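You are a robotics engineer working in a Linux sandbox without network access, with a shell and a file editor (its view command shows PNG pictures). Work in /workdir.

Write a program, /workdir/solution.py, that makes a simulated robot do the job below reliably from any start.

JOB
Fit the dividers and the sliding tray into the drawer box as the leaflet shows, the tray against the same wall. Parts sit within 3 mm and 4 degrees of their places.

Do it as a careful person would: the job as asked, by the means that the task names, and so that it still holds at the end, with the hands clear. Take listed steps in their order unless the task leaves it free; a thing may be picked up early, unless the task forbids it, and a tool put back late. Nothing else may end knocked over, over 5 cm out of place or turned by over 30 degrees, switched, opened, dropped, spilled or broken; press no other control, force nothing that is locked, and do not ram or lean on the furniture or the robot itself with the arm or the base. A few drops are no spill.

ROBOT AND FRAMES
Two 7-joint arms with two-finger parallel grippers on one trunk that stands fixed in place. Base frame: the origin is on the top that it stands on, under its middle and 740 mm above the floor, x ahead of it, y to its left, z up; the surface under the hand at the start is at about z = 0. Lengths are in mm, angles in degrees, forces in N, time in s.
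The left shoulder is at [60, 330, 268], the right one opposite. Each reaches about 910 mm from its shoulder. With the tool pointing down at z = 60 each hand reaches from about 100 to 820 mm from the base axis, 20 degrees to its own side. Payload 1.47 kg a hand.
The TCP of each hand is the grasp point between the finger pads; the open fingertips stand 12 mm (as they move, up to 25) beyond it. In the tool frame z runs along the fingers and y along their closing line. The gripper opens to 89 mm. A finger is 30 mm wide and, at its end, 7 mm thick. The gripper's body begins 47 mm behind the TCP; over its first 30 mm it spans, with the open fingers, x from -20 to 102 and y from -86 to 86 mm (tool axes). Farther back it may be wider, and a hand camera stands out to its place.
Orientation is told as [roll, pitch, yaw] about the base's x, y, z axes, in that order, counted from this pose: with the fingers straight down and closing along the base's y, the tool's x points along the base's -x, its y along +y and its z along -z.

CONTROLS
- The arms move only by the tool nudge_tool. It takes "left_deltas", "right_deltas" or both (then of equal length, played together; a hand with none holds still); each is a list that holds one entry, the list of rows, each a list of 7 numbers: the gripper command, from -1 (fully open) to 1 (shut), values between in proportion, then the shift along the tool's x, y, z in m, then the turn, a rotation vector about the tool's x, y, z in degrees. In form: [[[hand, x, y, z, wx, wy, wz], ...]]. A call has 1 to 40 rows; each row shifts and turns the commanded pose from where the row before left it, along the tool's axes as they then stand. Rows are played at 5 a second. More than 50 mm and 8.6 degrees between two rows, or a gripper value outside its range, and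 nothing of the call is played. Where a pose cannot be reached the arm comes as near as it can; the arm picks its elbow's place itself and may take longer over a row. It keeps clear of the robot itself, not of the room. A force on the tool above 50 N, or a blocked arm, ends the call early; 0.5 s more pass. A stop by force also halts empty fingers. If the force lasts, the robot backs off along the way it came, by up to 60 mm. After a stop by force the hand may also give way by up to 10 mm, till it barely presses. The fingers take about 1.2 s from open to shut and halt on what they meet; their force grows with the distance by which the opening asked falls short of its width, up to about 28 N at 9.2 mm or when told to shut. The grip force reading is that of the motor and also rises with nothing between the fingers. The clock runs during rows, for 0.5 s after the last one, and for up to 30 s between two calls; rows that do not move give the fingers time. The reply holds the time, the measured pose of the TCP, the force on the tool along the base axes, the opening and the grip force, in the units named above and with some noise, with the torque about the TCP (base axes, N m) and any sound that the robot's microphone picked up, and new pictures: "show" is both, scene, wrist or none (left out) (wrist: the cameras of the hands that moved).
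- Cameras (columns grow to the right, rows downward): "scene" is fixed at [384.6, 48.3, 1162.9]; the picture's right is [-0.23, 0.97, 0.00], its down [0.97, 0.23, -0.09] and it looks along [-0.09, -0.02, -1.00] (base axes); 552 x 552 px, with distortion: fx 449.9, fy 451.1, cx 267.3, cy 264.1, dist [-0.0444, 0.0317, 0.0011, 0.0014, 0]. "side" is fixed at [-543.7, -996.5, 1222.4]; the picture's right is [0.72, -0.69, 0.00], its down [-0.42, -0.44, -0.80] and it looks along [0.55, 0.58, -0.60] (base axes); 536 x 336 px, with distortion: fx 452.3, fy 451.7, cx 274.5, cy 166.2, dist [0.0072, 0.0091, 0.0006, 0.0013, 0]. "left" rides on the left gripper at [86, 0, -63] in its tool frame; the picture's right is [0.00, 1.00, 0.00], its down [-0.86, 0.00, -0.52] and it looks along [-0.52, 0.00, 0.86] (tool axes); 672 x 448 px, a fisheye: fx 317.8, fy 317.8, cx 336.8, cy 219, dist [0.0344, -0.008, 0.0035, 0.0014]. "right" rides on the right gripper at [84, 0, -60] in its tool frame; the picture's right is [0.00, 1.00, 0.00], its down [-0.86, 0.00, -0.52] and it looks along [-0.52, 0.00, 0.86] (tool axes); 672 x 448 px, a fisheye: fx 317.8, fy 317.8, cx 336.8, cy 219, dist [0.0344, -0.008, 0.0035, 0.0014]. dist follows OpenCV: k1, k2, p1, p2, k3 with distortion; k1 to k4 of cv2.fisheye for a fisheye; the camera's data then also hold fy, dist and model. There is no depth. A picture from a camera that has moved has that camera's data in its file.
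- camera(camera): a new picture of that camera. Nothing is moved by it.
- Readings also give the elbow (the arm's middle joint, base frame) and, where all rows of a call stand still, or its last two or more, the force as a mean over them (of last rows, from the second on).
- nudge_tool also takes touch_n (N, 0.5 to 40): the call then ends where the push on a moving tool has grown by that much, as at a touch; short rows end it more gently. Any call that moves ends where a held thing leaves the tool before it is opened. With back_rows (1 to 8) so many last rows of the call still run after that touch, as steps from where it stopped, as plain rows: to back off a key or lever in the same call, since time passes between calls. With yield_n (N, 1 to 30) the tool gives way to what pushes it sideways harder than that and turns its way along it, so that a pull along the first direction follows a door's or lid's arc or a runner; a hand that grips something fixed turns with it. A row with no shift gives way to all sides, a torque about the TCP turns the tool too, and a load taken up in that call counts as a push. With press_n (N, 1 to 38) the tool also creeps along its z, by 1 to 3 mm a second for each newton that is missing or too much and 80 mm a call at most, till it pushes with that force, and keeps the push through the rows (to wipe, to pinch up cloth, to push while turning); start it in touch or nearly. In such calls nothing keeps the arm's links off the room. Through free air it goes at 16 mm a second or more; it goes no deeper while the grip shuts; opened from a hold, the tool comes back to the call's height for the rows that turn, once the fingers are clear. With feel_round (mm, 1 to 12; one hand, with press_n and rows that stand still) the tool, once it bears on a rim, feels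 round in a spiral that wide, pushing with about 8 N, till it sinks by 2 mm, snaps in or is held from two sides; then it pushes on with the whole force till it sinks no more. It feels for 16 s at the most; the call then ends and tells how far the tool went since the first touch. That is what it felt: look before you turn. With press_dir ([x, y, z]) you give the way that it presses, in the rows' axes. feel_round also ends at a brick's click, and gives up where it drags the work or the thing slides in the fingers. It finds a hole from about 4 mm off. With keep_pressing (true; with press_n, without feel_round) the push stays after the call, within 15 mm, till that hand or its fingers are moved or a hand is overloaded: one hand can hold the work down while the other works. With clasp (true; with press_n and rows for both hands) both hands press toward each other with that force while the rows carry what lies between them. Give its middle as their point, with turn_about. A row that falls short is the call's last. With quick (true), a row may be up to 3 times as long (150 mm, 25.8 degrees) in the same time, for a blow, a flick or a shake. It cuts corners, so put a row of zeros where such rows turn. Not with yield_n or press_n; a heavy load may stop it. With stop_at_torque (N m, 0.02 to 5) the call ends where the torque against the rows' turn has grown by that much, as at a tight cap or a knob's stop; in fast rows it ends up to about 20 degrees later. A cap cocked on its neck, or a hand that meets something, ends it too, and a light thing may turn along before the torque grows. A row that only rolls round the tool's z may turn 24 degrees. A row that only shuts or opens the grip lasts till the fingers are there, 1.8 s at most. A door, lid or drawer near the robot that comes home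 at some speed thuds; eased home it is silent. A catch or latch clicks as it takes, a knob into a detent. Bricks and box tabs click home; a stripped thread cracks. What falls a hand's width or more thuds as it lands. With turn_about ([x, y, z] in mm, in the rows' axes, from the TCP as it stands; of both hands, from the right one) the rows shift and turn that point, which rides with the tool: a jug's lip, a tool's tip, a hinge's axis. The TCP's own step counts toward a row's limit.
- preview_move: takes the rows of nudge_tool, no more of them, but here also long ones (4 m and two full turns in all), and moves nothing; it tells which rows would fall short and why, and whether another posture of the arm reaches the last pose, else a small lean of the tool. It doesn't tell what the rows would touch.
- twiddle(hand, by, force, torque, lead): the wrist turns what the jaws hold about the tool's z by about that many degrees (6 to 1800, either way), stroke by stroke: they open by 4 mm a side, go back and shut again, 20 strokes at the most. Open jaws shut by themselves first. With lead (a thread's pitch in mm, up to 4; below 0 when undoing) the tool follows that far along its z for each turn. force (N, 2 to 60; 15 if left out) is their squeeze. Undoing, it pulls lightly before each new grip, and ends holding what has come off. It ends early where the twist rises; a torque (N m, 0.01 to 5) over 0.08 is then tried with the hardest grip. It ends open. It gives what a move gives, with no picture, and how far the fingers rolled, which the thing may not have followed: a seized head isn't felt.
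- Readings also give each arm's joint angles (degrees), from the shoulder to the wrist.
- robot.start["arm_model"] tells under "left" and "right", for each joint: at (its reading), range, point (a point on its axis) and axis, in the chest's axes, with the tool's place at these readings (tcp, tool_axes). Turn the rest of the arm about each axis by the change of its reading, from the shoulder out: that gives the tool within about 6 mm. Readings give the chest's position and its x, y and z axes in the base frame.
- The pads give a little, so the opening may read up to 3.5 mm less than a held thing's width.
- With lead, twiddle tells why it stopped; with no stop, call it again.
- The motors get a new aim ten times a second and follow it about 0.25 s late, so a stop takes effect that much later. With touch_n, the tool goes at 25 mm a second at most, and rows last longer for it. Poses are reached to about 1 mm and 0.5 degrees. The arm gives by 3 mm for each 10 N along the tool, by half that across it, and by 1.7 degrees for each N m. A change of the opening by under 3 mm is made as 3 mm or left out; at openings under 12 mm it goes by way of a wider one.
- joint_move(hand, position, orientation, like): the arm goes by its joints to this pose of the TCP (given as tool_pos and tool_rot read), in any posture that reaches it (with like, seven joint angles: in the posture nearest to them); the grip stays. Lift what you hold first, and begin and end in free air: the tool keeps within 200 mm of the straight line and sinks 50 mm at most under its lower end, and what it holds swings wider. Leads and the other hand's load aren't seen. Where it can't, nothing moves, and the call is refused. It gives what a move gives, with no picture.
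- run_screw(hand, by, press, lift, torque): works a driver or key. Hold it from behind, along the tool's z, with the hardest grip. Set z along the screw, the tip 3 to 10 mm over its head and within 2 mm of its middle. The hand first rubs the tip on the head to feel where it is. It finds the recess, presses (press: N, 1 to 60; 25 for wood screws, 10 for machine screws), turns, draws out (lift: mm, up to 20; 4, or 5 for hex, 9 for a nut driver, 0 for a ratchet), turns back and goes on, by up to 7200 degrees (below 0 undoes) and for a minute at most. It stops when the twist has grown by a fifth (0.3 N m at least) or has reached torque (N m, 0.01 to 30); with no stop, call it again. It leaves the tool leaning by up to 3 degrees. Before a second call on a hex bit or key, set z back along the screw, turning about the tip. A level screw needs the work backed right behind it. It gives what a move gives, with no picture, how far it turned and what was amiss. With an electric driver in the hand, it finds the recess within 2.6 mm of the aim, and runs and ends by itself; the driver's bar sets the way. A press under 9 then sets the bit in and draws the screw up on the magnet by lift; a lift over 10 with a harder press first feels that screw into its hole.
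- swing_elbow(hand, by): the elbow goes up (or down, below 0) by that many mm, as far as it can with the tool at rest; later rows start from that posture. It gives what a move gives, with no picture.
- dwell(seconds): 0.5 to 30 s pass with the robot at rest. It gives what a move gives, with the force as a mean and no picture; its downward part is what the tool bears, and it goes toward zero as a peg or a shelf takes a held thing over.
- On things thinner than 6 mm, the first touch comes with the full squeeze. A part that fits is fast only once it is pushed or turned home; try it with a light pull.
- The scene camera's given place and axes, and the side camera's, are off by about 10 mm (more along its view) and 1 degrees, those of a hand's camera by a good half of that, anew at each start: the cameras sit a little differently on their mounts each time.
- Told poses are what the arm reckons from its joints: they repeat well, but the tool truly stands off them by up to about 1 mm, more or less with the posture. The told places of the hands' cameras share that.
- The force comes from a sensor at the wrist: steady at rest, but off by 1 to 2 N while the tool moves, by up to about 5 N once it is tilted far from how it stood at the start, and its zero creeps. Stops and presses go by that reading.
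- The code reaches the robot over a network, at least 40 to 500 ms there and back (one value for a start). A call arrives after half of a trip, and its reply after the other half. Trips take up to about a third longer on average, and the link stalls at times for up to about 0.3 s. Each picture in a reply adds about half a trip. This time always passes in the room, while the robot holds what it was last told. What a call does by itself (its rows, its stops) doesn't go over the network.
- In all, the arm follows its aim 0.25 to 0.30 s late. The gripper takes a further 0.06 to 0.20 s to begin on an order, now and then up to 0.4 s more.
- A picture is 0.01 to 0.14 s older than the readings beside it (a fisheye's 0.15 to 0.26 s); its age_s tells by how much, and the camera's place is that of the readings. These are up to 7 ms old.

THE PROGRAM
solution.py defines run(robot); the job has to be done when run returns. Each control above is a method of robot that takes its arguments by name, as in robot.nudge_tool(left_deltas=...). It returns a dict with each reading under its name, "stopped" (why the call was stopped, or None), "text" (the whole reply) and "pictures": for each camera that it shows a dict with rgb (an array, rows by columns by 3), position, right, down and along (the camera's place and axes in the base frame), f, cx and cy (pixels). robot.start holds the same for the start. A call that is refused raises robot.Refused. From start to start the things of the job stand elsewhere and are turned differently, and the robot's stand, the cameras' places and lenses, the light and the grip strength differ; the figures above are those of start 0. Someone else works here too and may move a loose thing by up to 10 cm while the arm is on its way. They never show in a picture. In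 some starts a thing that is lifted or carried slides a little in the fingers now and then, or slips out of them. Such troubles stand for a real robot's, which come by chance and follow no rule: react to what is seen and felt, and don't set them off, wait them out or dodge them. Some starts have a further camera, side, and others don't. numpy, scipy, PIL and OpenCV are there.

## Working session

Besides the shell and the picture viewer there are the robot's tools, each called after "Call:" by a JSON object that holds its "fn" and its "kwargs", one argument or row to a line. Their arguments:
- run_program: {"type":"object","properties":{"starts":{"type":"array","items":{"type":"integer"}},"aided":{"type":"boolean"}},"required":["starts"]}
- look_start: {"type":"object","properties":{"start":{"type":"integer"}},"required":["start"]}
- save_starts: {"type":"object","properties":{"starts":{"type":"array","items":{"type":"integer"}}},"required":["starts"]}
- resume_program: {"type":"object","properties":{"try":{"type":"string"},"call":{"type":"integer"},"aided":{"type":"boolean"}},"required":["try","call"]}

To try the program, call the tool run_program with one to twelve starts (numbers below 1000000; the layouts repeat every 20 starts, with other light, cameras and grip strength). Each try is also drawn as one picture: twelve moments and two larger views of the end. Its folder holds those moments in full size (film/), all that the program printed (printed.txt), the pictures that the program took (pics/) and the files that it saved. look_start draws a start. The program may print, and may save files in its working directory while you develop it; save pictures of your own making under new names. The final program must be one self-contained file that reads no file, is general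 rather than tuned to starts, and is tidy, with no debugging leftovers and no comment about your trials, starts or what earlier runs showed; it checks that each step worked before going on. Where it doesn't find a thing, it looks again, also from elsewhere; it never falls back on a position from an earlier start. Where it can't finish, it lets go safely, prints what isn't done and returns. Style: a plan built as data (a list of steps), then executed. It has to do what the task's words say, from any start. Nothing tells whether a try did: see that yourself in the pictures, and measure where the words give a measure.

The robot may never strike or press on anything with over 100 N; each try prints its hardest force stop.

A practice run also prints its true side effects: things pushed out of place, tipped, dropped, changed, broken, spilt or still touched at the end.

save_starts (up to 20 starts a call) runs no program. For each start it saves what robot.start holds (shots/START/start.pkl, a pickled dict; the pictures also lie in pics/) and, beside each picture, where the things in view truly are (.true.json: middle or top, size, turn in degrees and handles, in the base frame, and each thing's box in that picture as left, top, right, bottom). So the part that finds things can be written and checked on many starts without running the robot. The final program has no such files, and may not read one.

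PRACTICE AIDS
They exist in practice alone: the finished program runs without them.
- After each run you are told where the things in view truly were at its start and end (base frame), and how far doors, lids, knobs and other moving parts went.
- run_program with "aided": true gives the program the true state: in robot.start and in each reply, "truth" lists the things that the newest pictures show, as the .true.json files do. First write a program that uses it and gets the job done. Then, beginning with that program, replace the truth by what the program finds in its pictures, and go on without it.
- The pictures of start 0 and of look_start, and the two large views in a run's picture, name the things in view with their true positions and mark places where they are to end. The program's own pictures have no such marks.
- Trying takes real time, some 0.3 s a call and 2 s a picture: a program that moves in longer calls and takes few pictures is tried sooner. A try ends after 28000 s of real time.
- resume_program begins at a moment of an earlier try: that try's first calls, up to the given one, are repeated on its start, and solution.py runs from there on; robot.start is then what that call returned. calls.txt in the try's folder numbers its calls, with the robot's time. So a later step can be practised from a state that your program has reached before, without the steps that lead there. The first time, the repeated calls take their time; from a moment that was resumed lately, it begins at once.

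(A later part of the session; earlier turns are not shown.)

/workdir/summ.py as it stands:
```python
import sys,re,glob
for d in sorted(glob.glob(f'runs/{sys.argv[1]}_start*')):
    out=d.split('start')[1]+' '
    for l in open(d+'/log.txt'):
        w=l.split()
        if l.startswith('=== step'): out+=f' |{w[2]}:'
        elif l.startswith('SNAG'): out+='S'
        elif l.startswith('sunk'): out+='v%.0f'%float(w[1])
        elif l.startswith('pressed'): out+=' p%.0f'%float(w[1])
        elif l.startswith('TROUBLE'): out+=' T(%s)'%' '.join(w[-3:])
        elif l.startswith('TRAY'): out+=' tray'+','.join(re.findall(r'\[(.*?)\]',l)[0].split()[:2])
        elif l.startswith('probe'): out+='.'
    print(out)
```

Call:
{"fn": "run_program", "kwargs": {
  "starts": [112,113,114,115,116,117,118,119,120,121,122,123],
  "aided": true
}}

```text
start 112: the program ran to its end; ended at 495 s after 279 calls; force stops 0; side effects: none; picture: runs/012_start112/film.png
truly, at the start (base frame, mm): long divider middle [371.0, 243.0, 35.0], turned 0.0 degrees; long divider middle [371.0, 351.0, 35.0], turned 0.0 degrees; cross divider middle [371.0, 171.0, 35.0], turned 0.0 degrees; cross divider middle [371.0, 207.0, 35.0], turned 0.0 degrees; cross divider middle [371.0, 279.0, 35.0], turned 0.0 degrees; cross divider middle [371.0, 315.0, 35.0], turned 0.0 degrees; sliding tray middle [371.0, -271.0, 30.0], turned -90.0 degrees; tray divider middle [301.0, -364.0, 27.0], turned 0.0 degrees; tray divider middle [441.0, -364.0, 27.0], turned 0.0 degrees; tray divider middle [371.0, -404.0, 27.0], turned 0.0 degrees; drawer box middle [371.0, -26.0, 62.0], turned -90.0 degrees; carton leaflet middle [676.0, 145.0, 133.0], turned 90.0 degrees; drawer kit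 board middle [371.0, -26.0, 13.0], turned -90.0 degrees; drawer leaflet middle [643.0, -344.0, 133.0], turned -90.0 degrees
truly, at the end (base frame, mm): long divider middle [341.0, -26.0, 43.0], turned -90.0 degrees; long divider middle [421.0, -26.0, 43.0], turned -90.0 degrees; cross divider middle [381.0, -110.0, 43.0], turned 0.0 degrees; cross divider middle [381.0, -54.0, 43.0], turned 0.0 degrees; cross divider middle [381.0, 2.0, 43.0], turned 0.0 degrees; cross divider middle [381.0, 58.0, 43.0], turned 0.0 degrees; sliding tray middle [382.0, 62.0, 83.0], turned -90.0 degrees; tray divider middle [382.0, 63.0, 85.0], turned 90.0 degrees; tray divider middle [323.0, 63.0, 85.0], turned 90.0 degrees; tray divider middle [440.0, 63.0, 85.0], turned 90.0 degrees; drawer leaflet middle [643.0, -344.0, 133.0], turned -90.0 degrees

clock 495.4

start 113: the program ran to its end; ended at 492 s after 241 calls; force stops 0; side effects: none; picture: runs/012_start113/film.png
truly, at the start (base frame, mm): long divider middle [371.0, 293.0, 35.0], turned 0.0 degrees; long divider middle [371.0, 401.0, 35.0], turned 0.0 degrees; cross divider middle [371.0, 221.0, 35.0], turned 0.0 degrees; cross divider middle [371.0, 257.0, 35.0], turned 0.0 degrees; cross divider middle [371.0, 329.0, 35.0], turned 0.0 degrees; cross divider middle [371.0, 365.0, 35.0], turned 0.0 degrees; sliding tray middle [371.0, -221.0, 30.0], turned -90.0 degrees; tray divider middle [301.0, -314.0, 27.0], turned 0.0 degrees; tray divider middle [441.0, -314.0, 27.0], turned 0.0 degrees; tray divider middle [371.0, -354.0, 27.0], turned 0.0 degrees; drawer box middle [371.0, 24.0, 62.0], turned -90.0 degrees; carton leaflet middle [676.0, 195.0, 133.0], turned 90.0 degrees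; drawer kit board middle [371.0, 24.0, 13.0], turned -90.0 degrees
truly, at the end (base frame, mm): long divider middle [341.0, 25.0, 43.0], turned -90.0 degrees; long divider middle [421.0, 25.0, 43.0], turned -90.0 degrees; cross divider middle [381.0, -59.0, 43.0], turned 0.0 degrees; cross divider middle [381.0, -3.0, 43.0], turned 0.0 degrees; cross divider middle [381.0, 53.0, 43.0], turned 0.0 degrees; cross divider middle [368.0, 350.0, 29.0], turned -2.0 degrees; sliding tray middle [371.0, -221.0, 30.0], turned -90.0 degrees; tray divider middle [301.0, -314.0, 27.0], turned 0.0 degrees; tray divider middle [441.0, -314.0, 27.0], turned 0.0 degrees; tray divider middle [371.0, -354.0, 27.0], turned 0.0 degrees; drawer leaflet middle [648.0, -315.0, 133.0], turned -91.0 degrees
cross divider: the cross divider does not go down
cross divider: no cross divider was found
cross divider: no cross divider was found
cross divider: no cross divider was found
cross divider: no cross divider was found
cross divider: no cross divider was found
Not done: cross divider, sliding tray, tray divider, tray divider, tray divider, sliding tray

clock 491.7

start 114: the program ran to its end; ended at 234 s after 119 calls; force stops 0; side effects: none; picture: runs/012_start114/film.png
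truly, at the start (base frame, mm): long divider middle [371.0, 293.0, 35.0], turned 0.0 degrees; long divider middle [371.0, 401.0, 35.0], turned 0.0 degrees; cross divider middle [371.0, 221.0, 35.0], turned 0.0 degrees; cross divider middle [371.0, 257.0, 35.0], turned 0.0 degrees; cross divider middle [371.0, 329.0, 35.0], turned 0.0 degrees; cross divider middle [371.0, 365.0, 35.0], turned 0.0 degrees; sliding tray middle [371.0, -221.0, 30.0], turned -90.0 degrees; tray divider middle [301.0, -314.0, 27.0], turned 0.0 degrees; tray divider middle [441.0, -314.0, 27.0], turned 0.0 degrees; tray divider middle [371.0, -354.0, 27.0], turned 0.0 degrees; drawer box middle [371.0, 24.0, 62.0], turned -90.0 degrees; drawer kit board middle [371.0, 24.0, 13.0], turned -90.0 degrees; drawer leaflet middle [644.0, -305.0, 133.0], turned -89.0 degrees; carton leaflet middle [676.0, 195.0, 133.0], turned 90.0 degrees
truly, at the end (base frame, mm): long divider middle [341.0, 23.0, 43.0], turned -90.0 degrees; long divider middle [407.0, 24.0, 43.0], turned -72.0 degrees; cross divider middle [371.0, 221.0, 35.0], turned 0.0 degrees; cross divider middle [371.0, 257.0, 35.0], turned 0.0 degrees; cross divider middle [371.0, 329.0, 35.0], turned 0.0 degrees; cross divider middle [371.0, 365.0, 35.0], turned 0.0 degrees; sliding tray middle [371.0, -221.0, 30.0], turned -90.0 degrees; tray divider middle [301.0, -314.0, 27.0], turned 0.0 degrees; tray divider middle [441.0, -314.0, 27.0], turned 0.0 degrees; tray divider middle [371.0, -354.0, 27.0], turned 0.0 degrees; drawer leaflet middle [644.0, -305.0, 133.0], turned -89.0 degrees
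long divider: the part slipped out of the fingers
long divider: no long divider was found
long divider: no long divider was found
long divider: no long divider was found
long divider: no long divider was found
long divider: no long divider was found
Not done: long divider, cross divider, cross divider, cross divider, cross divider, sliding tray, tray divider, tray divider, tray divider, sliding tray

clock 233.8

start 115: the program ran to its end; ended at 546 s after 324 calls; force stops 0; side effects: none; picture: runs/012_start115/film.png
truly, at the start (base frame, mm): long divider middle [371.0, 393.0, 35.0], turned 0.0 degrees; long divider middle [371.0, 501.0, 35.0], turned 0.0 degrees; cross divider middle [371.0, 321.0, 35.0], turned 0.0 degrees; cross divider middle [371.0, 357.0, 35.0], turned 0.0 degrees; cross divider middle [371.0, 429.0, 35.0], turned 0.0 degrees; cross divider middle [371.0, 465.0, 35.0], turned 0.0 degrees; sliding tray middle [371.0, -121.0, 30.0], turned -90.0 degrees; tray divider middle [301.0, -214.0, 27.0], turned 0.0 degrees; tray divider middle [441.0, -214.0, 27.0], turned 0.0 degrees; tray divider middle [371.0, -254.0, 27.0], turned 0.0 degrees; drawer box middle [371.0, 124.0, 62.0], turned -90.0 degrees; drawer kit board middle [371.0, 124.0, 13.0], turned -90.0 degrees; drawer leaflet middle [652.0, -172.0, 133.0], turned -93.0 degrees; carton leaflet middle [676.0, 295.0, 133.0], turned 90.0 degrees
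truly, at the end (base frame, mm): long divider middle [341.0, 124.0, 43.0], turned -90.0 degrees; long divider middle [421.0, 124.0, 43.0], turned -90.0 degrees; cross divider middle [381.0, 40.0, 43.0], turned 0.0 degrees; cross divider middle [381.0, 96.0, 43.0], turned 0.0 degrees; cross divider middle [381.0, 152.0, 43.0], turned 0.0 degrees; cross divider middle [381.0, 208.0, 43.0], turned 0.0 degrees; sliding tray middle [383.0, 212.0, 83.0], turned -90.0 degrees; tray divider middle [382.0, 213.0, 85.0], turned 90.0 degrees; tray divider middle [325.0, 213.0, 85.0], turned 90.0 degrees; tray divider middle [441.0, 213.0, 85.0], turned 90.0 degrees; drawer box middle [371.0, 124.0, 62.0], turned -90.0 degrees; drawer kit board middle [371.0, 124.0, 13.0], turned -90.0 degrees; carton leaflet middle [676.0, 295.0, 133.0], turned 90.0 degrees

clock 546.3

start 116: the program ran to its end; ended at 503 s after 359 calls; force stops 0; side effects: none; picture: runs/012_start116/film.png
truly, at the start (base frame, mm): long divider middle [371.0, 293.0, 35.0], turned 0.0 degrees; long divider middle [371.0, 401.0, 35.0], turned 0.0 degrees; cross divider middle [371.0, 221.0, 35.0], turned 0.0 degrees; cross divider middle [371.0, 257.0, 35.0], turned 0.0 degrees; cross divider middle [371.0, 329.0, 35.0], turned 0.0 degrees; cross divider middle [371.0, 365.0, 35.0], turned 0.0 degrees; sliding tray middle [371.0, -221.0, 30.0], turned -90.0 degrees; tray divider middle [301.0, -314.0, 27.0], turned 0.0 degrees; tray divider middle [441.0, -314.0, 27.0], turned 0.0 degrees; tray divider middle [371.0, -354.0, 27.0], turned 0.0 degrees; drawer box middle [371.0, 24.0, 62.0], turned -90.0 degrees; drawer kit board middle [371.0, 24.0, 13.0], turned -90.0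 degrees; drawer leaflet middle [643.0, -311.0, 133.0], turned -88.0 degrees
truly, at the end (base frame, mm): long divider middle [324.0, 10.0, 67.0], turned -91.0 degrees; long divider middle [371.0, 401.0, 35.0], turned 0.0 degrees; cross divider middle [371.0, 221.0, 35.0], turned 0.0 degrees; cross divider middle [371.0, 257.0, 35.0], turned 0.0 degrees; cross divider middle [371.0, 329.0, 35.0], turned 0.0 degrees; cross divider middle [371.0, 365.0, 35.0], turned 0.0 degrees; sliding tray middle [371.0, -221.0, 30.0], turned -90.0 degrees; tray divider middle [301.0, -314.0, 27.0], turned 0.0 degrees; tray divider middle [441.0, -314.0, 27.0], turned 0.0 degrees; tray divider middle [371.0, -354.0, 27.0], turned 0.0 degrees; drawer leaflet middle [643.0, -311.0, 133.0], turned -88.0 degrees
long divider: the part slipped out of the fingers
long divider: the long divider would not go in
long divider: the long divider would not go in
long divider: the long divider would not go in
long divider: the long divider would not go in
long divider: the part slipped out of the fingers
Not done: long divider, long divider, cross divider, cross divider, cross divider, cross divider, sliding tray, tray divider, tray divider, tray divider, sliding tray

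clock 502.6

start 117: the program ran to its end; ended at 586 s after 289 calls; force stops 0; side effects: none; picture: runs/012_start117/film.png
truly, at the start (base frame, mm): long divider middle [371.0, 193.0, 35.0], turned 0.0 degrees; long divider middle [371.0, 301.0, 35.0], turned 0.0 degrees; cross divider middle [371.0, 121.0, 35.0], turned 0.0 degrees; cross divider middle [371.0, 157.0, 35.0], turned 0.0 degrees; cross divider middle [371.0, 229.0, 35.0], turned 0.0 degrees; cross divider middle [371.0, 265.0, 35.0], turned 0.0 degrees; sliding tray middle [327.0, -317.0, 30.0], turned 91.0 degrees; tray divider middle [301.0, -414.0, 27.0], turned 0.0 degrees; tray divider middle [441.0, -414.0, 27.0], turned 0.0 degrees; tray divider middle [371.0, -454.0, 27.0], turned 0.0 degrees; drawer box middle [371.0, -76.0, 62.0], turned -90.0 degrees; drawer kit board middle [371.0, -76.0, 13.0], turned -90.0 degrees; drawer leaflet middle [643.0, -358.0, 133.0], turned -89.0 degrees; carton leaflet middle [676.0, 95.0, 133.0], turned 90.0 degrees
truly, at the end (base frame, mm): long divider middle [341.0, -76.0, 43.0], turned -90.0 degrees; long divider middle [421.0, -76.0, 43.0], turned -90.0 degrees; cross divider middle [381.0, -159.0, 43.0], turned 0.0 degrees; cross divider middle [382.0, -104.0, 43.0], turned 0.0 degrees; cross divider middle [382.0, -48.0, 43.0], turned 0.0 degrees; cross divider middle [381.0, 8.0, 43.0], turned 0.0 degrees; sliding tray middle [382.0, 12.0, 83.0], turned 90.0 degrees; tray divider middle [324.0, 13.0, 85.0], turned 90.0 degrees; tray divider middle [382.0, 13.0, 85.0], turned 90.0 degrees; tray divider middle [440.0, 13.0, 85.0], turned 90.0 degrees; drawer leaflet middle [643.0, -358.0, 133.0], turned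 -89.0 degrees

clock 585.7

start 118: the program ran to its end; ended at 267 s after 120 calls; force stops 0; side effects: none; picture: runs/012_start118/film.png
truly, at the start (base frame, mm): long divider middle [371.0, 293.0, 35.0], turned 0.0 degrees; long divider middle [371.0, 401.0, 35.0], turned 0.0 degrees; cross divider middle [371.0, 221.0, 35.0], turned 0.0 degrees; cross divider middle [371.0, 257.0, 35.0], turned 0.0 degrees; cross divider middle [371.0, 329.0, 35.0], turned 0.0 degrees; cross divider middle [371.0, 365.0, 35.0], turned 0.0 degrees; sliding tray middle [371.0, -221.0, 30.0], turned -90.0 degrees; tray divider middle [301.0, -314.0, 27.0], turned 0.0 degrees; tray divider middle [441.0, -314.0, 27.0], turned 0.0 degrees; tray divider middle [371.0, -354.0, 27.0], turned 0.0 degrees; drawer box middle [371.0, 24.0, 62.0], turned -90.0 degrees; drawer kit board middle [371.0, 24.0, 13.0], turned -90.0 degrees; drawer leaflet middle [643.0, -303.0, 133.0], turned -90.0 degrees
truly, at the end (base frame, mm): long divider middle [367.0, 291.0, 29.0], turned 4.0 degrees; long divider middle [340.0, 24.0, 43.0], turned -90.0 degrees; cross divider middle [371.0, 221.0, 35.0], turned 0.0 degrees; cross divider middle [371.0, 258.0, 35.0], turned 0.0 degrees; cross divider middle [371.0, 329.0, 35.0], turned 0.0 degrees; cross divider middle [371.0, 365.0, 35.0], turned 0.0 degrees; sliding tray middle [371.0, -221.0, 30.0], turned -90.0 degrees; tray divider middle [301.0, -314.0, 27.0], turned 0.0 degrees; tray divider middle [441.0, -314.0, 27.0], turned 0.0 degrees; tray divider middle [371.0, -354.0, 27.0], turned 0.0 degrees; drawer leaflet middle [643.0, -303.0, 133.0], turned -90.0 degrees
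long divider: the part slipped out of the fingers
long divider: no long divider was found
long divider: no long divider was found
long divider: no long divider was found
long divider: no long divider was found
long divider: no long divider was found
long divider: no long divider was found
Not done: long divider, cross divider, cross divider, cross divider, cross divider, sliding tray, tray divider, tray divider, tray divider, sliding tray

clock 266.9

start 119: the program ran to its end; ended at 541 s after 267 calls; force stops 0; side effects: none; picture: runs/012_start119/film.png
truly, at the start (base frame, mm): long divider middle [371.0, 293.0, 35.0], turned 0.0 degrees; long divider middle [371.0, 401.0, 35.0], turned 0.0 degrees; cross divider middle [371.0, 221.0, 35.0], turned 0.0 degrees; cross divider middle [371.0, 257.0, 35.0], turned 0.0 degrees; cross divider middle [371.0, 329.0, 35.0], turned 0.0 degrees; cross divider middle [371.0, 365.0, 35.0], turned 0.0 degrees; sliding tray middle [371.0, -221.0, 30.0], turned -90.0 degrees; tray divider middle [301.0, -314.0, 27.0], turned 0.0 degrees; tray divider middle [441.0, -314.0, 27.0], turned 0.0 degrees; tray divider middle [371.0, -354.0, 27.0], turned 0.0 degrees; drawer box middle [371.0, 24.0, 62.0], turned -90.0 degrees; drawer kit board middle [371.0, 24.0, 13.0], turned -90.0 degrees; drawer leaflet middle [653.0, -284.0, 133.0], turned -89.0 degrees; carton leaflet middle [676.0, 195.0, 133.0], turned 90.0 degrees
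truly, at the end (base frame, mm): long divider middle [341.0, 24.0, 43.0], turned -90.0 degrees; long divider middle [421.0, 24.0, 43.0], turned -90.0 degrees; cross divider middle [381.0, -60.0, 43.0], turned 0.0 degrees; cross divider middle [381.0, -4.0, 43.0], turned 0.0 degrees; cross divider middle [381.0, 52.0, 43.0], turned 0.0 degrees; cross divider middle [381.0, 108.0, 43.0], turned 0.0 degrees; sliding tray middle [382.0, 112.0, 83.0], turned -90.0 degrees; tray divider middle [382.0, 112.0, 85.0], turned 90.0 degrees; tray divider middle [324.0, 112.0, 85.0], turned 90.0 degrees; tray divider middle [440.0, 112.0, 85.0], turned 90.0 degrees; drawer leaflet middle [653.0, -284.0, 133.0], turned -89.0 degrees

clock 540.4

start 120: the program ran to its end; ended at 536 s after 300 calls; force stops 0; side effects: none; picture: runs/012_start120/film.png
truly, at the start (base frame, mm): long divider middle [371.0, 393.0, 35.0], turned 0.0 degrees; long divider middle [371.0, 501.0, 35.0], turned 0.0 degrees; cross divider middle [371.0, 321.0, 35.0], turned 0.0 degrees; cross divider middle [371.0, 357.0, 35.0], turned 0.0 degrees; cross divider middle [371.0, 429.0, 35.0], turned 0.0 degrees; cross divider middle [371.0, 465.0, 35.0], turned 0.0 degrees; sliding tray middle [371.0, -121.0, 30.0], turned -90.0 degrees; tray divider middle [301.0, -214.0, 27.0], turned 0.0 degrees; tray divider middle [441.0, -214.0, 27.0], turned 0.0 degrees; tray divider middle [371.0, -254.0, 27.0], turned 0.0 degrees; drawer box middle [371.0, 124.0, 62.0], turned -90.0 degrees; drawer kit board middle [371.0, 124.0, 13.0], turned -90.0 degrees; carton leaflet middle [676.0, 295.0, 133.0], turned 90.0 degrees; drawer leaflet middle [639.0, -221.0, 133.0], turned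 -91.0 degrees
truly, at the end (base frame, mm): long divider middle [342.0, 125.0, 43.0], turned -90.0 degrees; long divider middle [422.0, 125.0, 43.0], turned -90.0 degrees; cross divider middle [382.0, 41.0, 43.0], turned 0.0 degrees; cross divider middle [382.0, 97.0, 43.0], turned 0.0 degrees; cross divider middle [382.0, 153.0, 43.0], turned 0.0 degrees; cross divider middle [382.0, 209.0, 43.0], turned 0.0 degrees; sliding tray middle [382.0, 213.0, 83.0], turned -90.0 degrees; tray divider middle [324.0, 213.0, 85.0], turned 90.0 degrees; tray divider middle [382.0, 213.0, 85.0], turned 90.0 degrees; tray divider middle [441.0, 213.0, 85.0], turned 90.0 degrees; drawer box middle [372.0, 125.0, 62.0], turned -90.0 degrees; drawer leaflet middle [639.0, -221.0, 133.0], turned -91.0 degrees; drawer kit board middle [371.0, 124.0, 13.0], turned -90.0 degrees; carton leaflet middle [676.0, 295.0, 133.0], turned 90.0 degrees
cross divider: the cross divider does not go down

clock 536.2

start 121: the program ran to its end; ended at 562 s after 242 calls; force stops 0; side effects: none; picture: runs/012_start121/film.png
truly, at the start (base frame, mm): long divider middle [371.0, 293.0, 35.0], turned 0.0 degrees; long divider middle [371.0, 401.0, 35.0], turned 0.0 degrees; cross divider middle [371.0, 221.0, 35.0], turned 0.0 degrees; cross divider middle [371.0, 257.0, 35.0], turned 0.0 degrees; cross divider middle [371.0, 329.0, 35.0], turned 0.0 degrees; cross divider middle [371.0, 365.0, 35.0], turned 0.0 degrees; sliding tray middle [371.0, -221.0, 30.0], turned -90.0 degrees; tray divider middle [301.0, -314.0, 27.0], turned 0.0 degrees; tray divider middle [441.0, -314.0, 27.0], turned 0.0 degrees; tray divider middle [371.0, -354.0, 27.0], turned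 0.0 degrees; drawer box middle [371.0, 24.0, 62.0], turned -90.0 degrees; drawer kit board middle [371.0, 24.0, 13.0], turned -90.0 degrees; carton leaflet middle [676.0, 195.0, 133.0], turned 90.0 degrees; drawer leaflet middle [654.0, -299.0, 133.0], turned -91.0 degrees
truly, at the end (base frame, mm): long divider middle [341.0, 24.0, 43.0], turned -90.0 degrees; long divider middle [421.0, 24.0, 43.0], turned -90.0 degrees; cross divider middle [381.0, -60.0, 43.0], turned 0.0 degrees; cross divider middle [381.0, -4.0, 43.0], turned 0.0 degrees; cross divider middle [381.0, 52.0, 43.0], turned 0.0 degrees; cross divider middle [381.0, 108.0, 43.0], turned 0.0 degrees; sliding tray middle [381.0, 112.0, 83.0], turned -90.0 degrees; tray divider middle [323.0, 112.0, 85.0], turned 90.0 degrees; tray divider middle [381.0, 112.0, 85.0], turned 90.0 degrees; tray divider middle [439.0, 113.0, 85.0], turned 90.0 degrees; drawer leaflet middle [654.0, -299.0, 133.0], turned -91.0 degrees

clock 562.0

start 122: the program ran to its end; ended at 514 s after 283 calls; force stops 0; side effects: none; picture: runs/012_start122/film.png
truly, at the start (base frame, mm): long divider middle [371.0, 343.0, 35.0], turned 0.0 degrees; long divider middle [371.0, 451.0, 35.0], turned 0.0 degrees; cross divider middle [371.0, 271.0, 35.0], turned 0.0 degrees; cross divider middle [371.0, 307.0, 35.0], turned 0.0 degrees; cross divider middle [371.0, 379.0, 35.0], turned 0.0 degrees; cross divider middle [371.0, 415.0, 35.0], turned 0.0 degrees; sliding tray middle [371.0, -171.0, 30.0], turned -90.0 degrees; tray divider middle [301.0, -264.0, 27.0], turned 0.0 degrees; tray divider middle [441.0, -264.0, 27.0], turned 0.0 degrees; tray divider middle [371.0, -304.0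, 27.0], turned 0.0 degrees; drawer box middle [371.0, 74.0, 62.0], turned -90.0 degrees; drawer kit board middle [371.0, 74.0, 13.0], turned -90.0 degrees; drawer leaflet middle [656.0, -278.0, 133.0], turned -91.0 degrees; carton leaflet middle [676.0, 245.0, 133.0], turned 90.0 degrees
truly, at the end (base frame, mm): long divider middle [341.0, 74.0, 43.0], turned -90.0 degrees; long divider middle [421.0, 74.0, 43.0], turned -90.0 degrees; cross divider middle [381.0, -10.0, 43.0], turned 0.0 degrees; cross divider middle [381.0, 46.0, 43.0], turned 0.0 degrees; cross divider middle [381.0, 102.0, 43.0], turned 0.0 degrees; cross divider middle [381.0, 158.0, 43.0], turned 0.0 degrees; sliding tray middle [381.0, 162.0, 83.0], turned -90.0 degrees; tray divider middle [324.0, 162.0, 85.0], turned 90.0 degrees; tray divider middle [381.0, 162.0, 85.0], turned 90.0 degrees; tray divider middle [440.0, 162.0, 85.0], turned 90.0 degrees; drawer leaflet middle [656.0, -278.0, 133.0], turned -91.0 degrees

clock 513.9

start 123: the program ran to its end; ended at 726 s after 413 calls; force stops 0; side effects: none; picture: runs/012_start123/film.png
truly, at the start (base frame, mm): long divider middle [371.0, 193.0, 35.0], turned 0.0 degrees; long divider middle [371.0, 301.0, 35.0], turned 0.0 degrees; cross divider middle [371.0, 121.0, 35.0], turned 0.0 degrees; cross divider middle [371.0, 157.0, 35.0], turned 0.0 degrees; cross divider middle [371.0, 229.0, 35.0], turned 0.0 degrees; cross divider middle [371.0, 265.0, 35.0], turned 0.0 degrees; sliding tray middle [371.0, -321.0, 30.0], turned -90.0 degrees; tray divider middle [301.0, -414.0, 27.0], turned 0.0 degrees; tray divider middle [441.0, -414.0, 27.0], turned 0.0 degrees; tray divider middle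 [371.0, -454.0, 27.0], turned 0.0 degrees; drawer box middle [371.0, -76.0, 62.0], turned -90.0 degrees; drawer kit board middle [371.0, -76.0, 13.0], turned -90.0 degrees; carton leaflet middle [676.0, 95.0, 133.0], turned 90.0 degrees
truly, at the end (base frame, mm): long divider middle [341.0, -76.0, 43.0], turned -90.0 degrees; long divider middle [421.0, -76.0, 43.0], turned -90.0 degrees; cross divider middle [381.0, -160.0, 43.0], turned 0.0 degrees; cross divider middle [381.0, -104.0, 43.0], turned 0.0 degrees; cross divider middle [381.0, -48.0, 43.0], turned 0.0 degrees; cross divider middle [381.0, 8.0, 43.0], turned 0.0 degrees; sliding tray middle [382.0, 12.0, 83.0], turned -90.0 degrees; tray divider middle [324.0, 13.0, 85.0], turned 90.0 degrees; tray divider middle [382.0, 13.0, 85.0], turned 90.0 degrees; tray divider middle [440.0, 13.0, 85.0], turned 90.0 degrees; drawer leaflet middle [648.0, -406.0, 133.0], turned -88.0 degrees
cross divider: the part slipped out of the fingers
cross divider: the part slipped out of the fingers

clock 726.4
```

```bash
cd /workdir; python3 summ.py 012; grep "DROP\|lies" runs/012_*/log.txt | grep -v "'tilt': 0, 'foot_top_z': \[\(12.0, 57\|20.0, 65\)" | cut -c10-240
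```

```text
112  |0:.Sv-0 p-1 |1:.v-0 p-1 |2:v-0 p-1 |3:v0 p-1 |4:.v20v-0 p-1 |5:v20v0 p-0 |6:v0 tray-0.39,-0.78 |7:v0 p-1 |8:.S.Sv0 p-1 |9:.S.S.S.Sv0 p-1 |10: tray0.64,-0.03
113  |0:v-0 p-1 |1:.v-0 p-1 |2:v20v20v-0 p-1 |3:v0 p-1 |4:v0 p-0 |5:...S..S.S..S.Sv39v39v39v39 T(not go down) T(divider was found) T(divider was found) T(divider was found) T(divider was found) T(divider was found)
114  |0:..S.S.S.Sv0 p-1 |1: T(of the fingers) T(divider was found) T(divider was found) T(divider was found) T(divider was found) T(divider was found)
115  |0:.S.S.S.S.S.Sv-0 p-1 |1:.S.S.Sv-0 p-1 |2:v0 p-1 |3:v0 p-0 |4:v-0 p-1 |5:.v51v20v0 p-1 |6:v-0 tray0.87,-0.04 |7:.S.S.S.v-0 p-1 |8:.v0 p-0 |9:.S.S.S.v0 p-0 |10: tray1.64,-0.07
116  |0: T(of the fingers).S.S.S.S.S.S.S.S.S.S T(not go in).S.S.S.S.S.S.S.S.S.S T(not go in).S.S.S.S.S.S.S.S.S.S T(not go in).S.S.S.S.S.S.S.S.S.S T(not go in) T(of the fingers)
117  |0:.S.S..v53v20v14v10v6v2v-0 p-1 |1:.S.S.S.S...S.v0 p-1 |2:v-0 p-1 |3:v-0 p-1 |4:v20v-0 p-1 |5:v-0 p-1 |6:v0 tray0.54,0.18 |7:.v-0 p-0 |8:.Sv-0 p-1 |9:v-0 p-1 |10: tray1.13,0.04
118  |0: T(of the fingers)..v53v30v19v12v-0 p-1 |1: T(divider was found) T(divider was found) T(divider was found) T(divider was found) T(divider was found) T(divider was found)
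119  |0:...S..v30v19v17v7v0 p-1 |1:.v-0 p-1 |2:v0 p-1 |3:v27v25v16v12v6v0 p-1 |4:v-0 p-1 |5:v-0 p-1 |6:v0 tray0.34,-0.25 |7:v-0 p-1 |8:v-0 p-1 |9:.Sv0 p-1 |10: tray1.04,-0.03
120  |0:.v0 p-1 |1:...v60v50v43v36v16v8v0 p-1 |2:v21v21v21v21 T(not go down).Sv37v29v17v0 p-0 |3:v0 p-1 |4:v-0 p-0 |5:.S.v20v-0 p-0 |6:v0 tray0.81,-0.35 |7:.v-0 p-1 |8:.Sv0 p-1 |9:.S.v-0 p-1 |10: tray1.13,-0.18
121  |0:.v0 p-0 |1:v-0 p-0 |2:v0 p-1 |3:v0 p-0 |4:v0 p-0 |5:v-0 p-1 |6:v0 tray0.23,-0.16 |7:v-0 p-0 |8:..Sv-0 p-0 |9:.v-0 p-0 |10: tray0.34,-0.03
122  |0:..v40v0 p-1 |1:v0 p-1 |2:v0 p-1 |3:v30v21v21v20v0 p-0 |4:v0 p-1 |5:v21v20v0 p-1 |6:v0 tray-0.47,-0.22 |7:.Sv0 p-1 |8:.v-0 p-1 |9:.S.S.S.v0 p-1 |10: tray0.33,-0.5
123  |0:.S.S.Sv6v6v6v6 p-1 |1:.S.S.S.Sv-0 p-1 |2: T(of the fingers) T(of the fingers).S.S.S.S..S.S.Sv-0 p-1 |3:.Sv3v3v3v3 p-1 |4:v4v4v4v4 p-1 |5:v-0 p-1 |6:v0 tray-0.24,-0.12 |7:.S.v3v3v2v2 p-0 |8:.S.S.S.S.v0 p-0 |9:.S.S.v3v3v3v3 p0 |10: tray1.29,0.06
start114/log.txt:DROP long divider [421.1 -19.7 182.8  -0.2   0.3  90.2] from [369.46 401.17  60.13  -0.09   0.09 180.01]
start116/log.txt:DROP long divider [341.1  24.3 170.2   0.1   0.1  90.1] from [370.16 292.64  60.     0.09   0.   179.96]
start116/log.txt:  lies {'name': 'long divider', 'centre': [341.0, 7.0, 86.0], 'size': [288.0, 6.0, 45.0], 'yaw': -90.0, 'tilt': 18, 'foot_top_z': [19.0, 152.0]}
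start116/log.txt:DROP long divider [371.3 400.4 181.3  -0.1   0.  180.2] from [371.27 400.22  59.54  -0.14   0.11 180.03]
start116/log.txt:  lies {'name': 'long divider', 'centre': [324.0, 10.0, 67.0], 'size': [288.0, 6.0, 45.0], 'yaw': -91.0, 'tilt': 90, 'foot_top_z': [20.0, 114.0]}
start118/log.txt:DROP long divider [369.3 294.7 181.    0.    0.1 180. ] from [370.17 294.24  59.44   0.11   0.06 180.03]
start118/log.txt:  lies {'name': 'long divider', 'centre': [367.0, 291.0, 29.0], 'size': [288.0, 6.0, 45.0], 'yaw': 4.0, 'tilt': 90, 'foot_top_z': [26.0, 32.0]}
start123/log.txt:DROP cross divider [371.  120.8  96.6   0.    0.  180. ] from [371.33 120.54  71.5   -0.09  -0.09 180.  ]
start123/log.txt:DROP cross divider [370.3 121.3 194.1   0.   -0.3 180.1] from [370.84 120.89  71.73   0.    -0.26 180.06]
```

```bash
cd /workdir && sed -n '/=== step 5/,/TROUBLE no/p' runs/012_start113/log.txt | grep -v "^sighting\|^    " | cut -c1-200 | grep -v "gap 6.00 t [0-9.]*  $" | head -70; sed -n '/TROUBLE the cross/,/TROUBLE no/p' runs/012_start113/log.txt | head -14 | cut -c1-200
```

```text
=== step 5 Step(action='fit', part=Part(name='cross divider', length=248.0, width=6.0, height=45.0, play=1.2, touch=2.6), host='box', place=(0.0, 84.0, 0.0))
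  . l [382.2  51.8 274.    0.3   0.  180. ] err [ 0.   0.4 -0.5  0.1  0.1  0. ] f [-0.4 -1.1 -0.8] [ 0.17 -0.06  0.  ] gap 0.00 t 246.00  
  . l [441.77 264.77 274.     0.     0.   179.94] err [ 0.23  0.23  0.   -0.1   0.   -0.04] f [-0.2 -0.3 -0.3] [ 0.05 -0.05  0.  ] gap 0.00 t 248.40 PIC 
  . l [441.9  384.77 274.     0.     0.   179.94] err [-0.1   0.63 -0.4  -0.1   0.   -0.04] f [-0.3 -0.6 -0.6] [ 0.1  -0.05 -0.01] gap 0.00 t 250.40 PIC 
  . l [403.12 364.47 194.     0.     0.   179.85] err [ 0.08 -0.27 -0.4  -0.1   0.    0.05] f [-0.3 -0.5  0.1] [ 0.08 -0.04  0.  ] gap 20.10 t 252.40  
  . l [403.12 364.47 112.     0.     0.   179.85] err [-0.12 -0.27  0.2   0.    0.    0.05] f [-0.5 -0.1  0.1] [ 0.04 -0.08  0.  ] gap 20.10 t 254.30 PIC 
close [369.67 365.92  57.     0.     0.   179.89] 0.88 1.00 [ 0.02 -0.65  0.    0.    0.    0.04]
  . l [369.67 365.92  88.94   0.     0.   179.89] err [-0.17 -1.22 -0.04  0.    0.    0.01] f [-0.1 -0.3 -0.2] [ 0.06 -0.01  0.  ] gap 20.10 t 255.90  
  . l [369.59 365.31 100.92   0.     0.   179.89] err [-0.09 -0.01 -0.22  0.    0.    0.01] f [-0.3 -0.5 -0.3] [ 0.08 -0.06 -0.01] gap 20.10 t 256.90  
  . l [369.67 365.92  88.94   0.     0.   179.89] err [ 0.33  0.18  0.46 -0.1   0.    0.01] f [-0.3 -0.1 -0.2] [ 0.02 -0.05  0.  ] gap 20.10 t 258.20  
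  . l [369.84 366.01  63.71  -0.05   0.   179.89] err [ 0.16  0.29  0.29 -0.05  0.    0.01] f [-0.3 -0.2 -0.2] [ 0.03 -0.05  0.  ] gap 20.10 t 260.40  
  . l [369.92 366.16  63.86  -0.08   0.   179.9 ] err [ 0.08 -0.06  0.04  0.08  0.    0.  ] f [-0.2 -1.  -0.2] [-0.02 -0.08  0.01] gap 6.10 t 262.40 PIC 
held [369.67 366.48  57.     0.     0.   179.85] 1.00 0.00 [ 0.    0.56  0.    0.    0.   -0.03] [ 0.33 -0.38 -6.9   0.    0.   -0.05]
  . l [369.96 366.13  88.88  -0.04   0.   179.9 ] err [-0.56 -0.13 -0.28  0.04  0.    0.  ] f [-0.4 -0.6 -0.6] [ 0.1  -0.07  0.  ] gap 6.10 t 264.20  
  . l [369.68 366.06 185.9   -0.02   0.   179.9 ] err [-0.18  0.54  0.3  -0.08  0.    0.  ] f [-0.3 -0.2 -0.6] [ 0.03 -0.06  0.  ] gap 6.10 t 265.90  
TRUE held cross divider [ -0.55  -0.16 -29.5 ] hold [ 0.33 -0.38 -6.9   0.    0.   -0.05] 0.00 0
TRUE host sliding tray [371.0, -221.0, 30.0] -90.00
TRUE host drawer box [371.0, 24.0, 62.0] -90.00
  . l [414.39 108.42 185.9    0.     0.   179.98] err [ 0.11 -0.42  0.6   0.3  -0.1  -0.08] f [-0.2 -0.3 -0.4] [ 0.05 -0.04  0.  ] gap 6.10 t 268.90 PIC 
host box [381.75  25.47 103.71   0.     0.    -0.02] 0.99 0.94 [ 0.24  0.64 -0.29  0.    0.    0.05]
  . l [382.1  109.09 173.9    0.     0.   180.03] err [ 0.4   0.21  1.2   0.3  -0.1  -0.13] f [ 0.  -0.2 -0.2] [ 0.04 -0.01  0.  ] gap 6.10 t 270.40  
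offer [0. 0. 0. 0. 0. 0.] [-0.4  -0.21  1.2   0.3  -0.1  -0.13]
  . l [382.3  109.2  145.9    0.15  -0.05 179.97] err [ 0.1  -0.1   8.6   0.15 -0.05  0.03] f [-0.6 -0.6 -0.6] [-0.03 -0.12  0.08] gap 6.10 t 272.90  stopped in row 9 (left hand): the force on the too
  . l [382.4 109.1 153.    0.3  -0.1 180. ] err [ 0.  -0.1  0.7  0.   0.   0. ] f [-0.4 -0.6 -0.4] [ 0.03 -0.07  0.04] gap 6.10 t 274.60  
probe [ 0.4  0.4 -0.2] [0.01 0.06 0.04]
  . l [382.4  109.05 145.9    0.3   -0.1  180.  ] err [-0.4  -0.25  7.    0.    0.   -0.1 ] f [-0.3 -0.5 -0.8] [ 0.08 -0.03  0.01] gap 6.10 t 275.90  stopped in row 2 (left hand): the force on the too
  . l [382.  108.8 151.4   0.3  -0.1 179.9] err [ 0.1  0.6  0.6  0.  -0.1  0.2] f [-0.6 -1.3 -0.6] [ 0.05 -0.06  0.09] gap 6.10 t 277.50  
probe [ 0.6   1.1  -0.41] [-0.01  0.05  0.09]
  . l [382.05 109.1  145.9    0.3   -0.15 180.  ] err [0.55 0.1  5.3  0.   0.05 0.1 ] f [-0.1 -0.9 -0.6] [ 0.04 -0.06  0.06] gap 6.10 t 278.80  stopped in row 2 (left hand): the force on the tool chan
  . l [382.6 109.2 149.7   0.3  -0.1 180.1] err [ 0.1 -0.1  0.9  0.   0.2 -0.1] f [ 0.2 -0.7  0.7] [ 0.03 -0.14  0.04] gap 6.10 t 280.40  
probe [-0.2  0.5  0.9] [0.01 0.13 0.04]
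SNAG cross divider (0.0, 84.0, 0.0) -0.69 [0.2  0.33] -1.08 -5.30
  . l [382.65 109.15 187.9    0.3    0.   180.05] err [-1.25  0.15 -0.5  -0.1  -0.1  -0.15] f [ 0.1 -0.2 -0.3] [ 0.05  0.01 -0.01] gap 6.10 t 281.50  
  . l [381.65 109.25 161.9    0.     0.   180.07] err [ 0.45 -0.35  0.1  -0.1   0.1  -0.17] f [-0.5 -0.6 -0.6] [ 0.1  -0.08 -0.01] gap 6.10 t 282.70  
  . l [381.87 109.07 173.95  -0.05   0.05 179.99] err [-0.27  0.13 -0.05 -0.05  0.05 -0.09] f [-0.1 -0.4 -0.2] [ 0.06 -0.03 -0.01] gap 6.10 t 283.80  
  . l [381.65 109.25 161.9    0.     0.   180.07] err [-0.45  0.45 -0.2  -0.1   0.1   0.33] f [-0.3 -0.3 -0.8] [ 0.06 -0.05 -0.01] gap 6.10 t 285.00  
  . l [381.42 109.47 173.8   -0.05   0.05 180.24] err [ 0.58  0.43  0.4  -0.05  0.05  0.16] f [-0.1 -0.3 -0.7] [ 0.06 -0.02 -0.01] gap 6.10 t 286.00  
  . l [381.65 109.25 161.9    0.     0.   180.07] err [-0.25  0.35  0.   -0.1   0.1  -0.07] f [-0.4 -0.3 -0.4] [ 0.04 -0.07 -0.02] gap 6.10 t 287.40  
offer [ 0.45 -0.15  0.    0.    0.    0.04] [ 0.25 -0.36  0.   -0.1   0.1  -0.07]
  . l [381.52 109.42 145.9   -0.05   0.05 180.04] err [-0.32 -1.02  3.3  -0.05 -0.05 -0.04] f [-0.4 -0.5 -0.3] [ 0.09 -0.07 -0.01] gap 6.10 t 289.50  stopped in row 6 (left hand): the force on the too
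  . l [381.2 108.4 147.7  -0.1   0.  180. ] err [0.2 0.4 0.8 0.1 0.2 0. ] f [-2.1 -2.   0.3] [ 0.02 -0.13  0.02] gap 6.10 t 291.20  
probe [1.7  1.7  0.71] [0.02 0.06 0.04]
  . l [381.3  108.6  145.9   -0.05   0.1  180.  ] err [ 0.4   0.4   2.5  -0.05  0.1   0.  ] f [-0.7 -0.4 -0.1] [ 0.04 -0.12  0.05] gap 6.10 t 292.40  stopped in row 1 (left hand): the force on the too
  . l [381.7 109.  146.9  -0.1   0.2 180. ] err [-0.5 -0.2  0.6  0.   0.1  0. ] f [-2.1 -0.1  1.2] [ 0.06 -0.17  0.03] gap 6.10 t 294.00  
probe [ 1.69 -0.2   1.61] [-0.02  0.1   0.05]
SNAG cross divider (0.0, 84.0, 0.0) 0.62 [0.13 0.27] -0.94 -8.40
  . l [381.45 108.9  175.9   -0.1    0.25 180.  ] err [ 0.45  0.2  -1.    0.   -0.15 -0.1 ] f [-0.1 -0.8 -1. ] [ 0.11 -0.03 -0.01] gap 6.10 t 295.10  
  . l [381.71 109.92 161.9    0.     0.   180.1 ] err [-0.01 -0.02  0.    0.3  -0.3   0.1 ] f [-0.1 -0.3 -0.8] [ 0.05 -0.03  0.  ] gap 6.10 t 296.40  
offer [ 0.39 -0.83  0.    0.    0.    0.07] [ 0.01  0.02  0.    0.3  -0.3   0.1 ]
  . l [381.71 109.91 145.9    0.15  -0.15 180.15] err [ 0.49 -0.41  3.3   0.25 -0.05  0.05] f [-0.6 -1.8 -0.2] [ 0.05 -0.12  0.05] gap 6.10 t 298.50  stopped in row 6 (left hand): the force on the too
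  . l [382.2 109.5 147.7   0.4  -0.2 180.2] err [ 0.2 -0.2  0.7 -0.1  0.2  0. ] f [-0.2 -1.2  0.7] [ 0.06 -0.22  0.02] gap 6.10 t 300.20  
probe [0.1  0.91 1.5 ] [-0.01  0.19  0.02]
SNAG cross divider (0.0, 84.0, 0.0) -0.30 [ 0.43 -0.3 ] -1.06 -7.50
  . l [382.3  109.4  175.9    0.35  -0.1  180.2 ] err [-1.    0.6  -0.9  -0.05 -0.2  -0.1 ] f [-0.7 -0.7 -0.8] [ 0.12 -0.1  -0.01] gap 6.10 t 301.20  
  . l [381.78 110.43 161.9    0.     0.   180.08] err [-0.68  0.07 -0.5  -0.2  -0.2   0.02] f [-0.1 -0.2 -0.4] [ 0.04 -0.02  0.  ] gap 6.10 t 302.50  
  . l [381.44 110.47 173.65  -0.1   -0.1  180.09] err [ 0.56  0.13  0.45 -0.1  -0.1   0.01] f [-1.  -0.6 -0.2] [ 0.1  -0.15 -0.01] gap 6.10 t 303.60  
  . l [381.78 110.43 161.9    0.     0.   180.08] err [-0.28  0.47  0.   -0.1   0.3   0.02] f [-0.5 -0.2 -0.6] [ 0.04 -0.08 -0.01] gap 6.10 t 304.80  
offer [ 0.32 -1.34  0.    0.    0.    0.04] [ 0.28 -0.47  0.   -0.1   0.3   0.02]
  . l [381.64 110.67 145.9   -0.05   0.15 180.09] err [ 0.26 -0.07 14.4  -0.15  0.15  0.01] f [-0.3 -0.5 -0.7] [ 0.08 -0.05 -0.01] gap 6.10 t 306.10  stopped in row 2 (left hand): the force on the too
  . l [381.9 110.6 158.8  -0.2   0.3 180.1] err [ 0.2 -0.3  0.9  0.1 -0.1  0.2] f [ 0.9 -1.2  0.3] [ 0.06 -0.01  0.07] gap 6.10 t 307.70  
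probe [-1.4   1.01  0.9 ] [-0.02 -0.07  0.08]
  . l [382.   110.45 145.9   -0.15   0.25 180.2 ] err [ 0.8  -0.05  2.2  -0.05  0.15 -0.1 ] f [ 1.  -0.1 -0.5] [ 0.07 -0.11 -0.02] gap 6.10 t 309.80  stopped in row 5 (left hand): the force on the too
  . l [382.8 110.4 146.6  -0.2   0.4 180.1] err [-0.1 -0.3  1.3  0.1  0.1  0. ] f [2.6 0.  1.1] [ 0.04 -0.25 -0.02] gap 6.10 t 311.40  
probe [-3.12 -0.2   1.67] [ 0.    0.17 -0.01]
SNAG cross divider (0.0, 84.0, 0.0) -1.06 [-0.95 -1.25] -0.04 -8.00
  . l [382.75 110.25 175.9   -0.15   0.45 180.1 ] err [-1.65  0.55 -0.7  -0.05 -0.55 -0.1 ] f [-0.3 -0.7 -0.9] [ 0.11 -0.05  0.  ] gap 6.10 t 312.50  
  . l [381.5  110.49 161.9    0.     0.   180.1 ] err [ 0.4  -0.19  0.1  -0.1   0.    0.  ] f [-0.3 -0.2 -0.3] [ 0.04 -0.05 -0.01] gap 6.10 t 313.80  
offer [ 0.6  -1.4   0.    0.    0.    0.07] [-0.4   0.19  0.1  -0.1   0.    0.  ]
  . l [381.7  110.39 145.9   -0.05   0.   180.1 ] err [ 0.5  -0.59 13.1   0.05 -0.1   0.1 ] f [ 0.7 -0.3 -0.8] [ 0.08 -0.11 -0.03] gap 6.10 t 315.30  stopped in row 3 (left hand): the force on the too
  . l [382.2 109.8 157.5   0.   -0.1 180.2] err [ 0.  -0.1  1.3  0.1  0.   0. ] f [ 2.  -0.3  0.8] [ 0.07 -0.11 -0.02] gap 6.10 t 316.90  
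TROUBLE the cross divider does not go down
  . l [381.6  107.4  187.88  -0.1    0.3  180.2 ] err [-0.4   0.5  -0.48  0.1  -0.2  -0.5 ] f [-0.5 -0.5 -0.7] [ 0.08 -0.08 -0.02] gap 6.10 t 334.30  
  . l [369.96 366.13 187.88  -0.04   0.   179.9 ] err [ 1.44 -0.23 -0.28  0.04  0.   -0.2 ] f [-0.3  0.  -1.1] [ 0.02 -0.05 -0.02] gap 6.10 t 336.90  
  . l [369.96 366.13 103.88  -0.04   0.   179.9 ] err [ 0.14 -0.13  0.02  0.14  0.   -0.1 ] f [ 0.  -0.8 -0.5] [ 0.04 -0.01  0.03] gap 6.10 t 338.60  
  . l [369.96 366.13  85.88  -0.04   0.   179.9 ] err [ 1.24 -0.13  1.12  0.14 -0.3  -0.1 ] f [ 1.1 -0.6  2.5] [-0.01  0.18  0.03] gap 6.10 t 339.80  
  . l [370.58 366.06  98.44   0.03  -0.15 179.85] err [-0.58 -0.16 -0.84 -0.03  0.25 -0.15] f [-0.2 -0.1 -0.9] [ 0.03 -0.04 -0.02] gap 6.10 t 340.90  
  . l [369.96 366.13  85.88  -0.04   0.   179.9 ] err [-0.16 -0.03  0.32  0.14 -0.2  -0.1 ] f [-0.3 -0.5  0.9] [-0.02  0.08  0.04] gap 6.10 t 342.10  
  . l [369.88 366.11  63.04   0.03  -0.1  179.85] err [-0.08 -0.41  4.96 -0.03  0.   -0.05] f [ 0.  -0.1  0.4] [ 0.05 -0.17 -0.01] gap 6.10 t 344.30  stopped in row 7 (left hand): the force on the too
  . l [369.8 365.7  88.    0.   -0.1 179.8] err [ 0.1  0.1  0.3  0.  -0.2  0. ] f [-0.6 -0.4 -0.5] [ 0.08 -0.1  -0.02] gap 6.10 t 345.30  
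  . l [369.96 366.13  85.88  -0.04   0.   179.9 ] err [ 0.04 -0.23 -0.18  0.04 -0.3  -0.1 ] f [-0.3 -0.5 -0.5] [ 0.09 -0.06 -0.02] gap 6.10 t 346.70  
  . l [369.98 366.01  62.79  -0.02  -0.15 179.85] err [ 0.92 -0.61  5.11  0.02 -0.05 -0.15] f [-0.8 -0.2  0.5] [ 0.02 -0.12 -0.01] gap 6.10 t 348.90  stopped in row 7 (left hand): the force on the too
  . l [370.9 365.4  87.9   0.   -0.2 179.7] err [ 0.   0.   0.1  0.  -0.1  0.1] f [-0.2 -0.1 -0.6] [ 0.03 -0.05 -0.02] gap 6.10 t 349.90  
  . l [369.96 366.13  85.88  -0.04   0.   179.9 ] err [-0.46  0.37 -0.78  0.14  0.1  -0.1 ] f [ 0.  -0.2 -1. ] [ 0.03 -0.02 -0.01] gap 6.10 t 351.10  
  . l [369.73 366.31  62.49   0.03   0.05 179.85] err [ 0.37 -0.61  5.71  0.07 -0.05 -0.05] f [-0.1 -0.4  0.3] [ 0.02 -0.04  0.02] gap 6.10 t 353.20  stopped in row 7 (left hand): the force on the too
```

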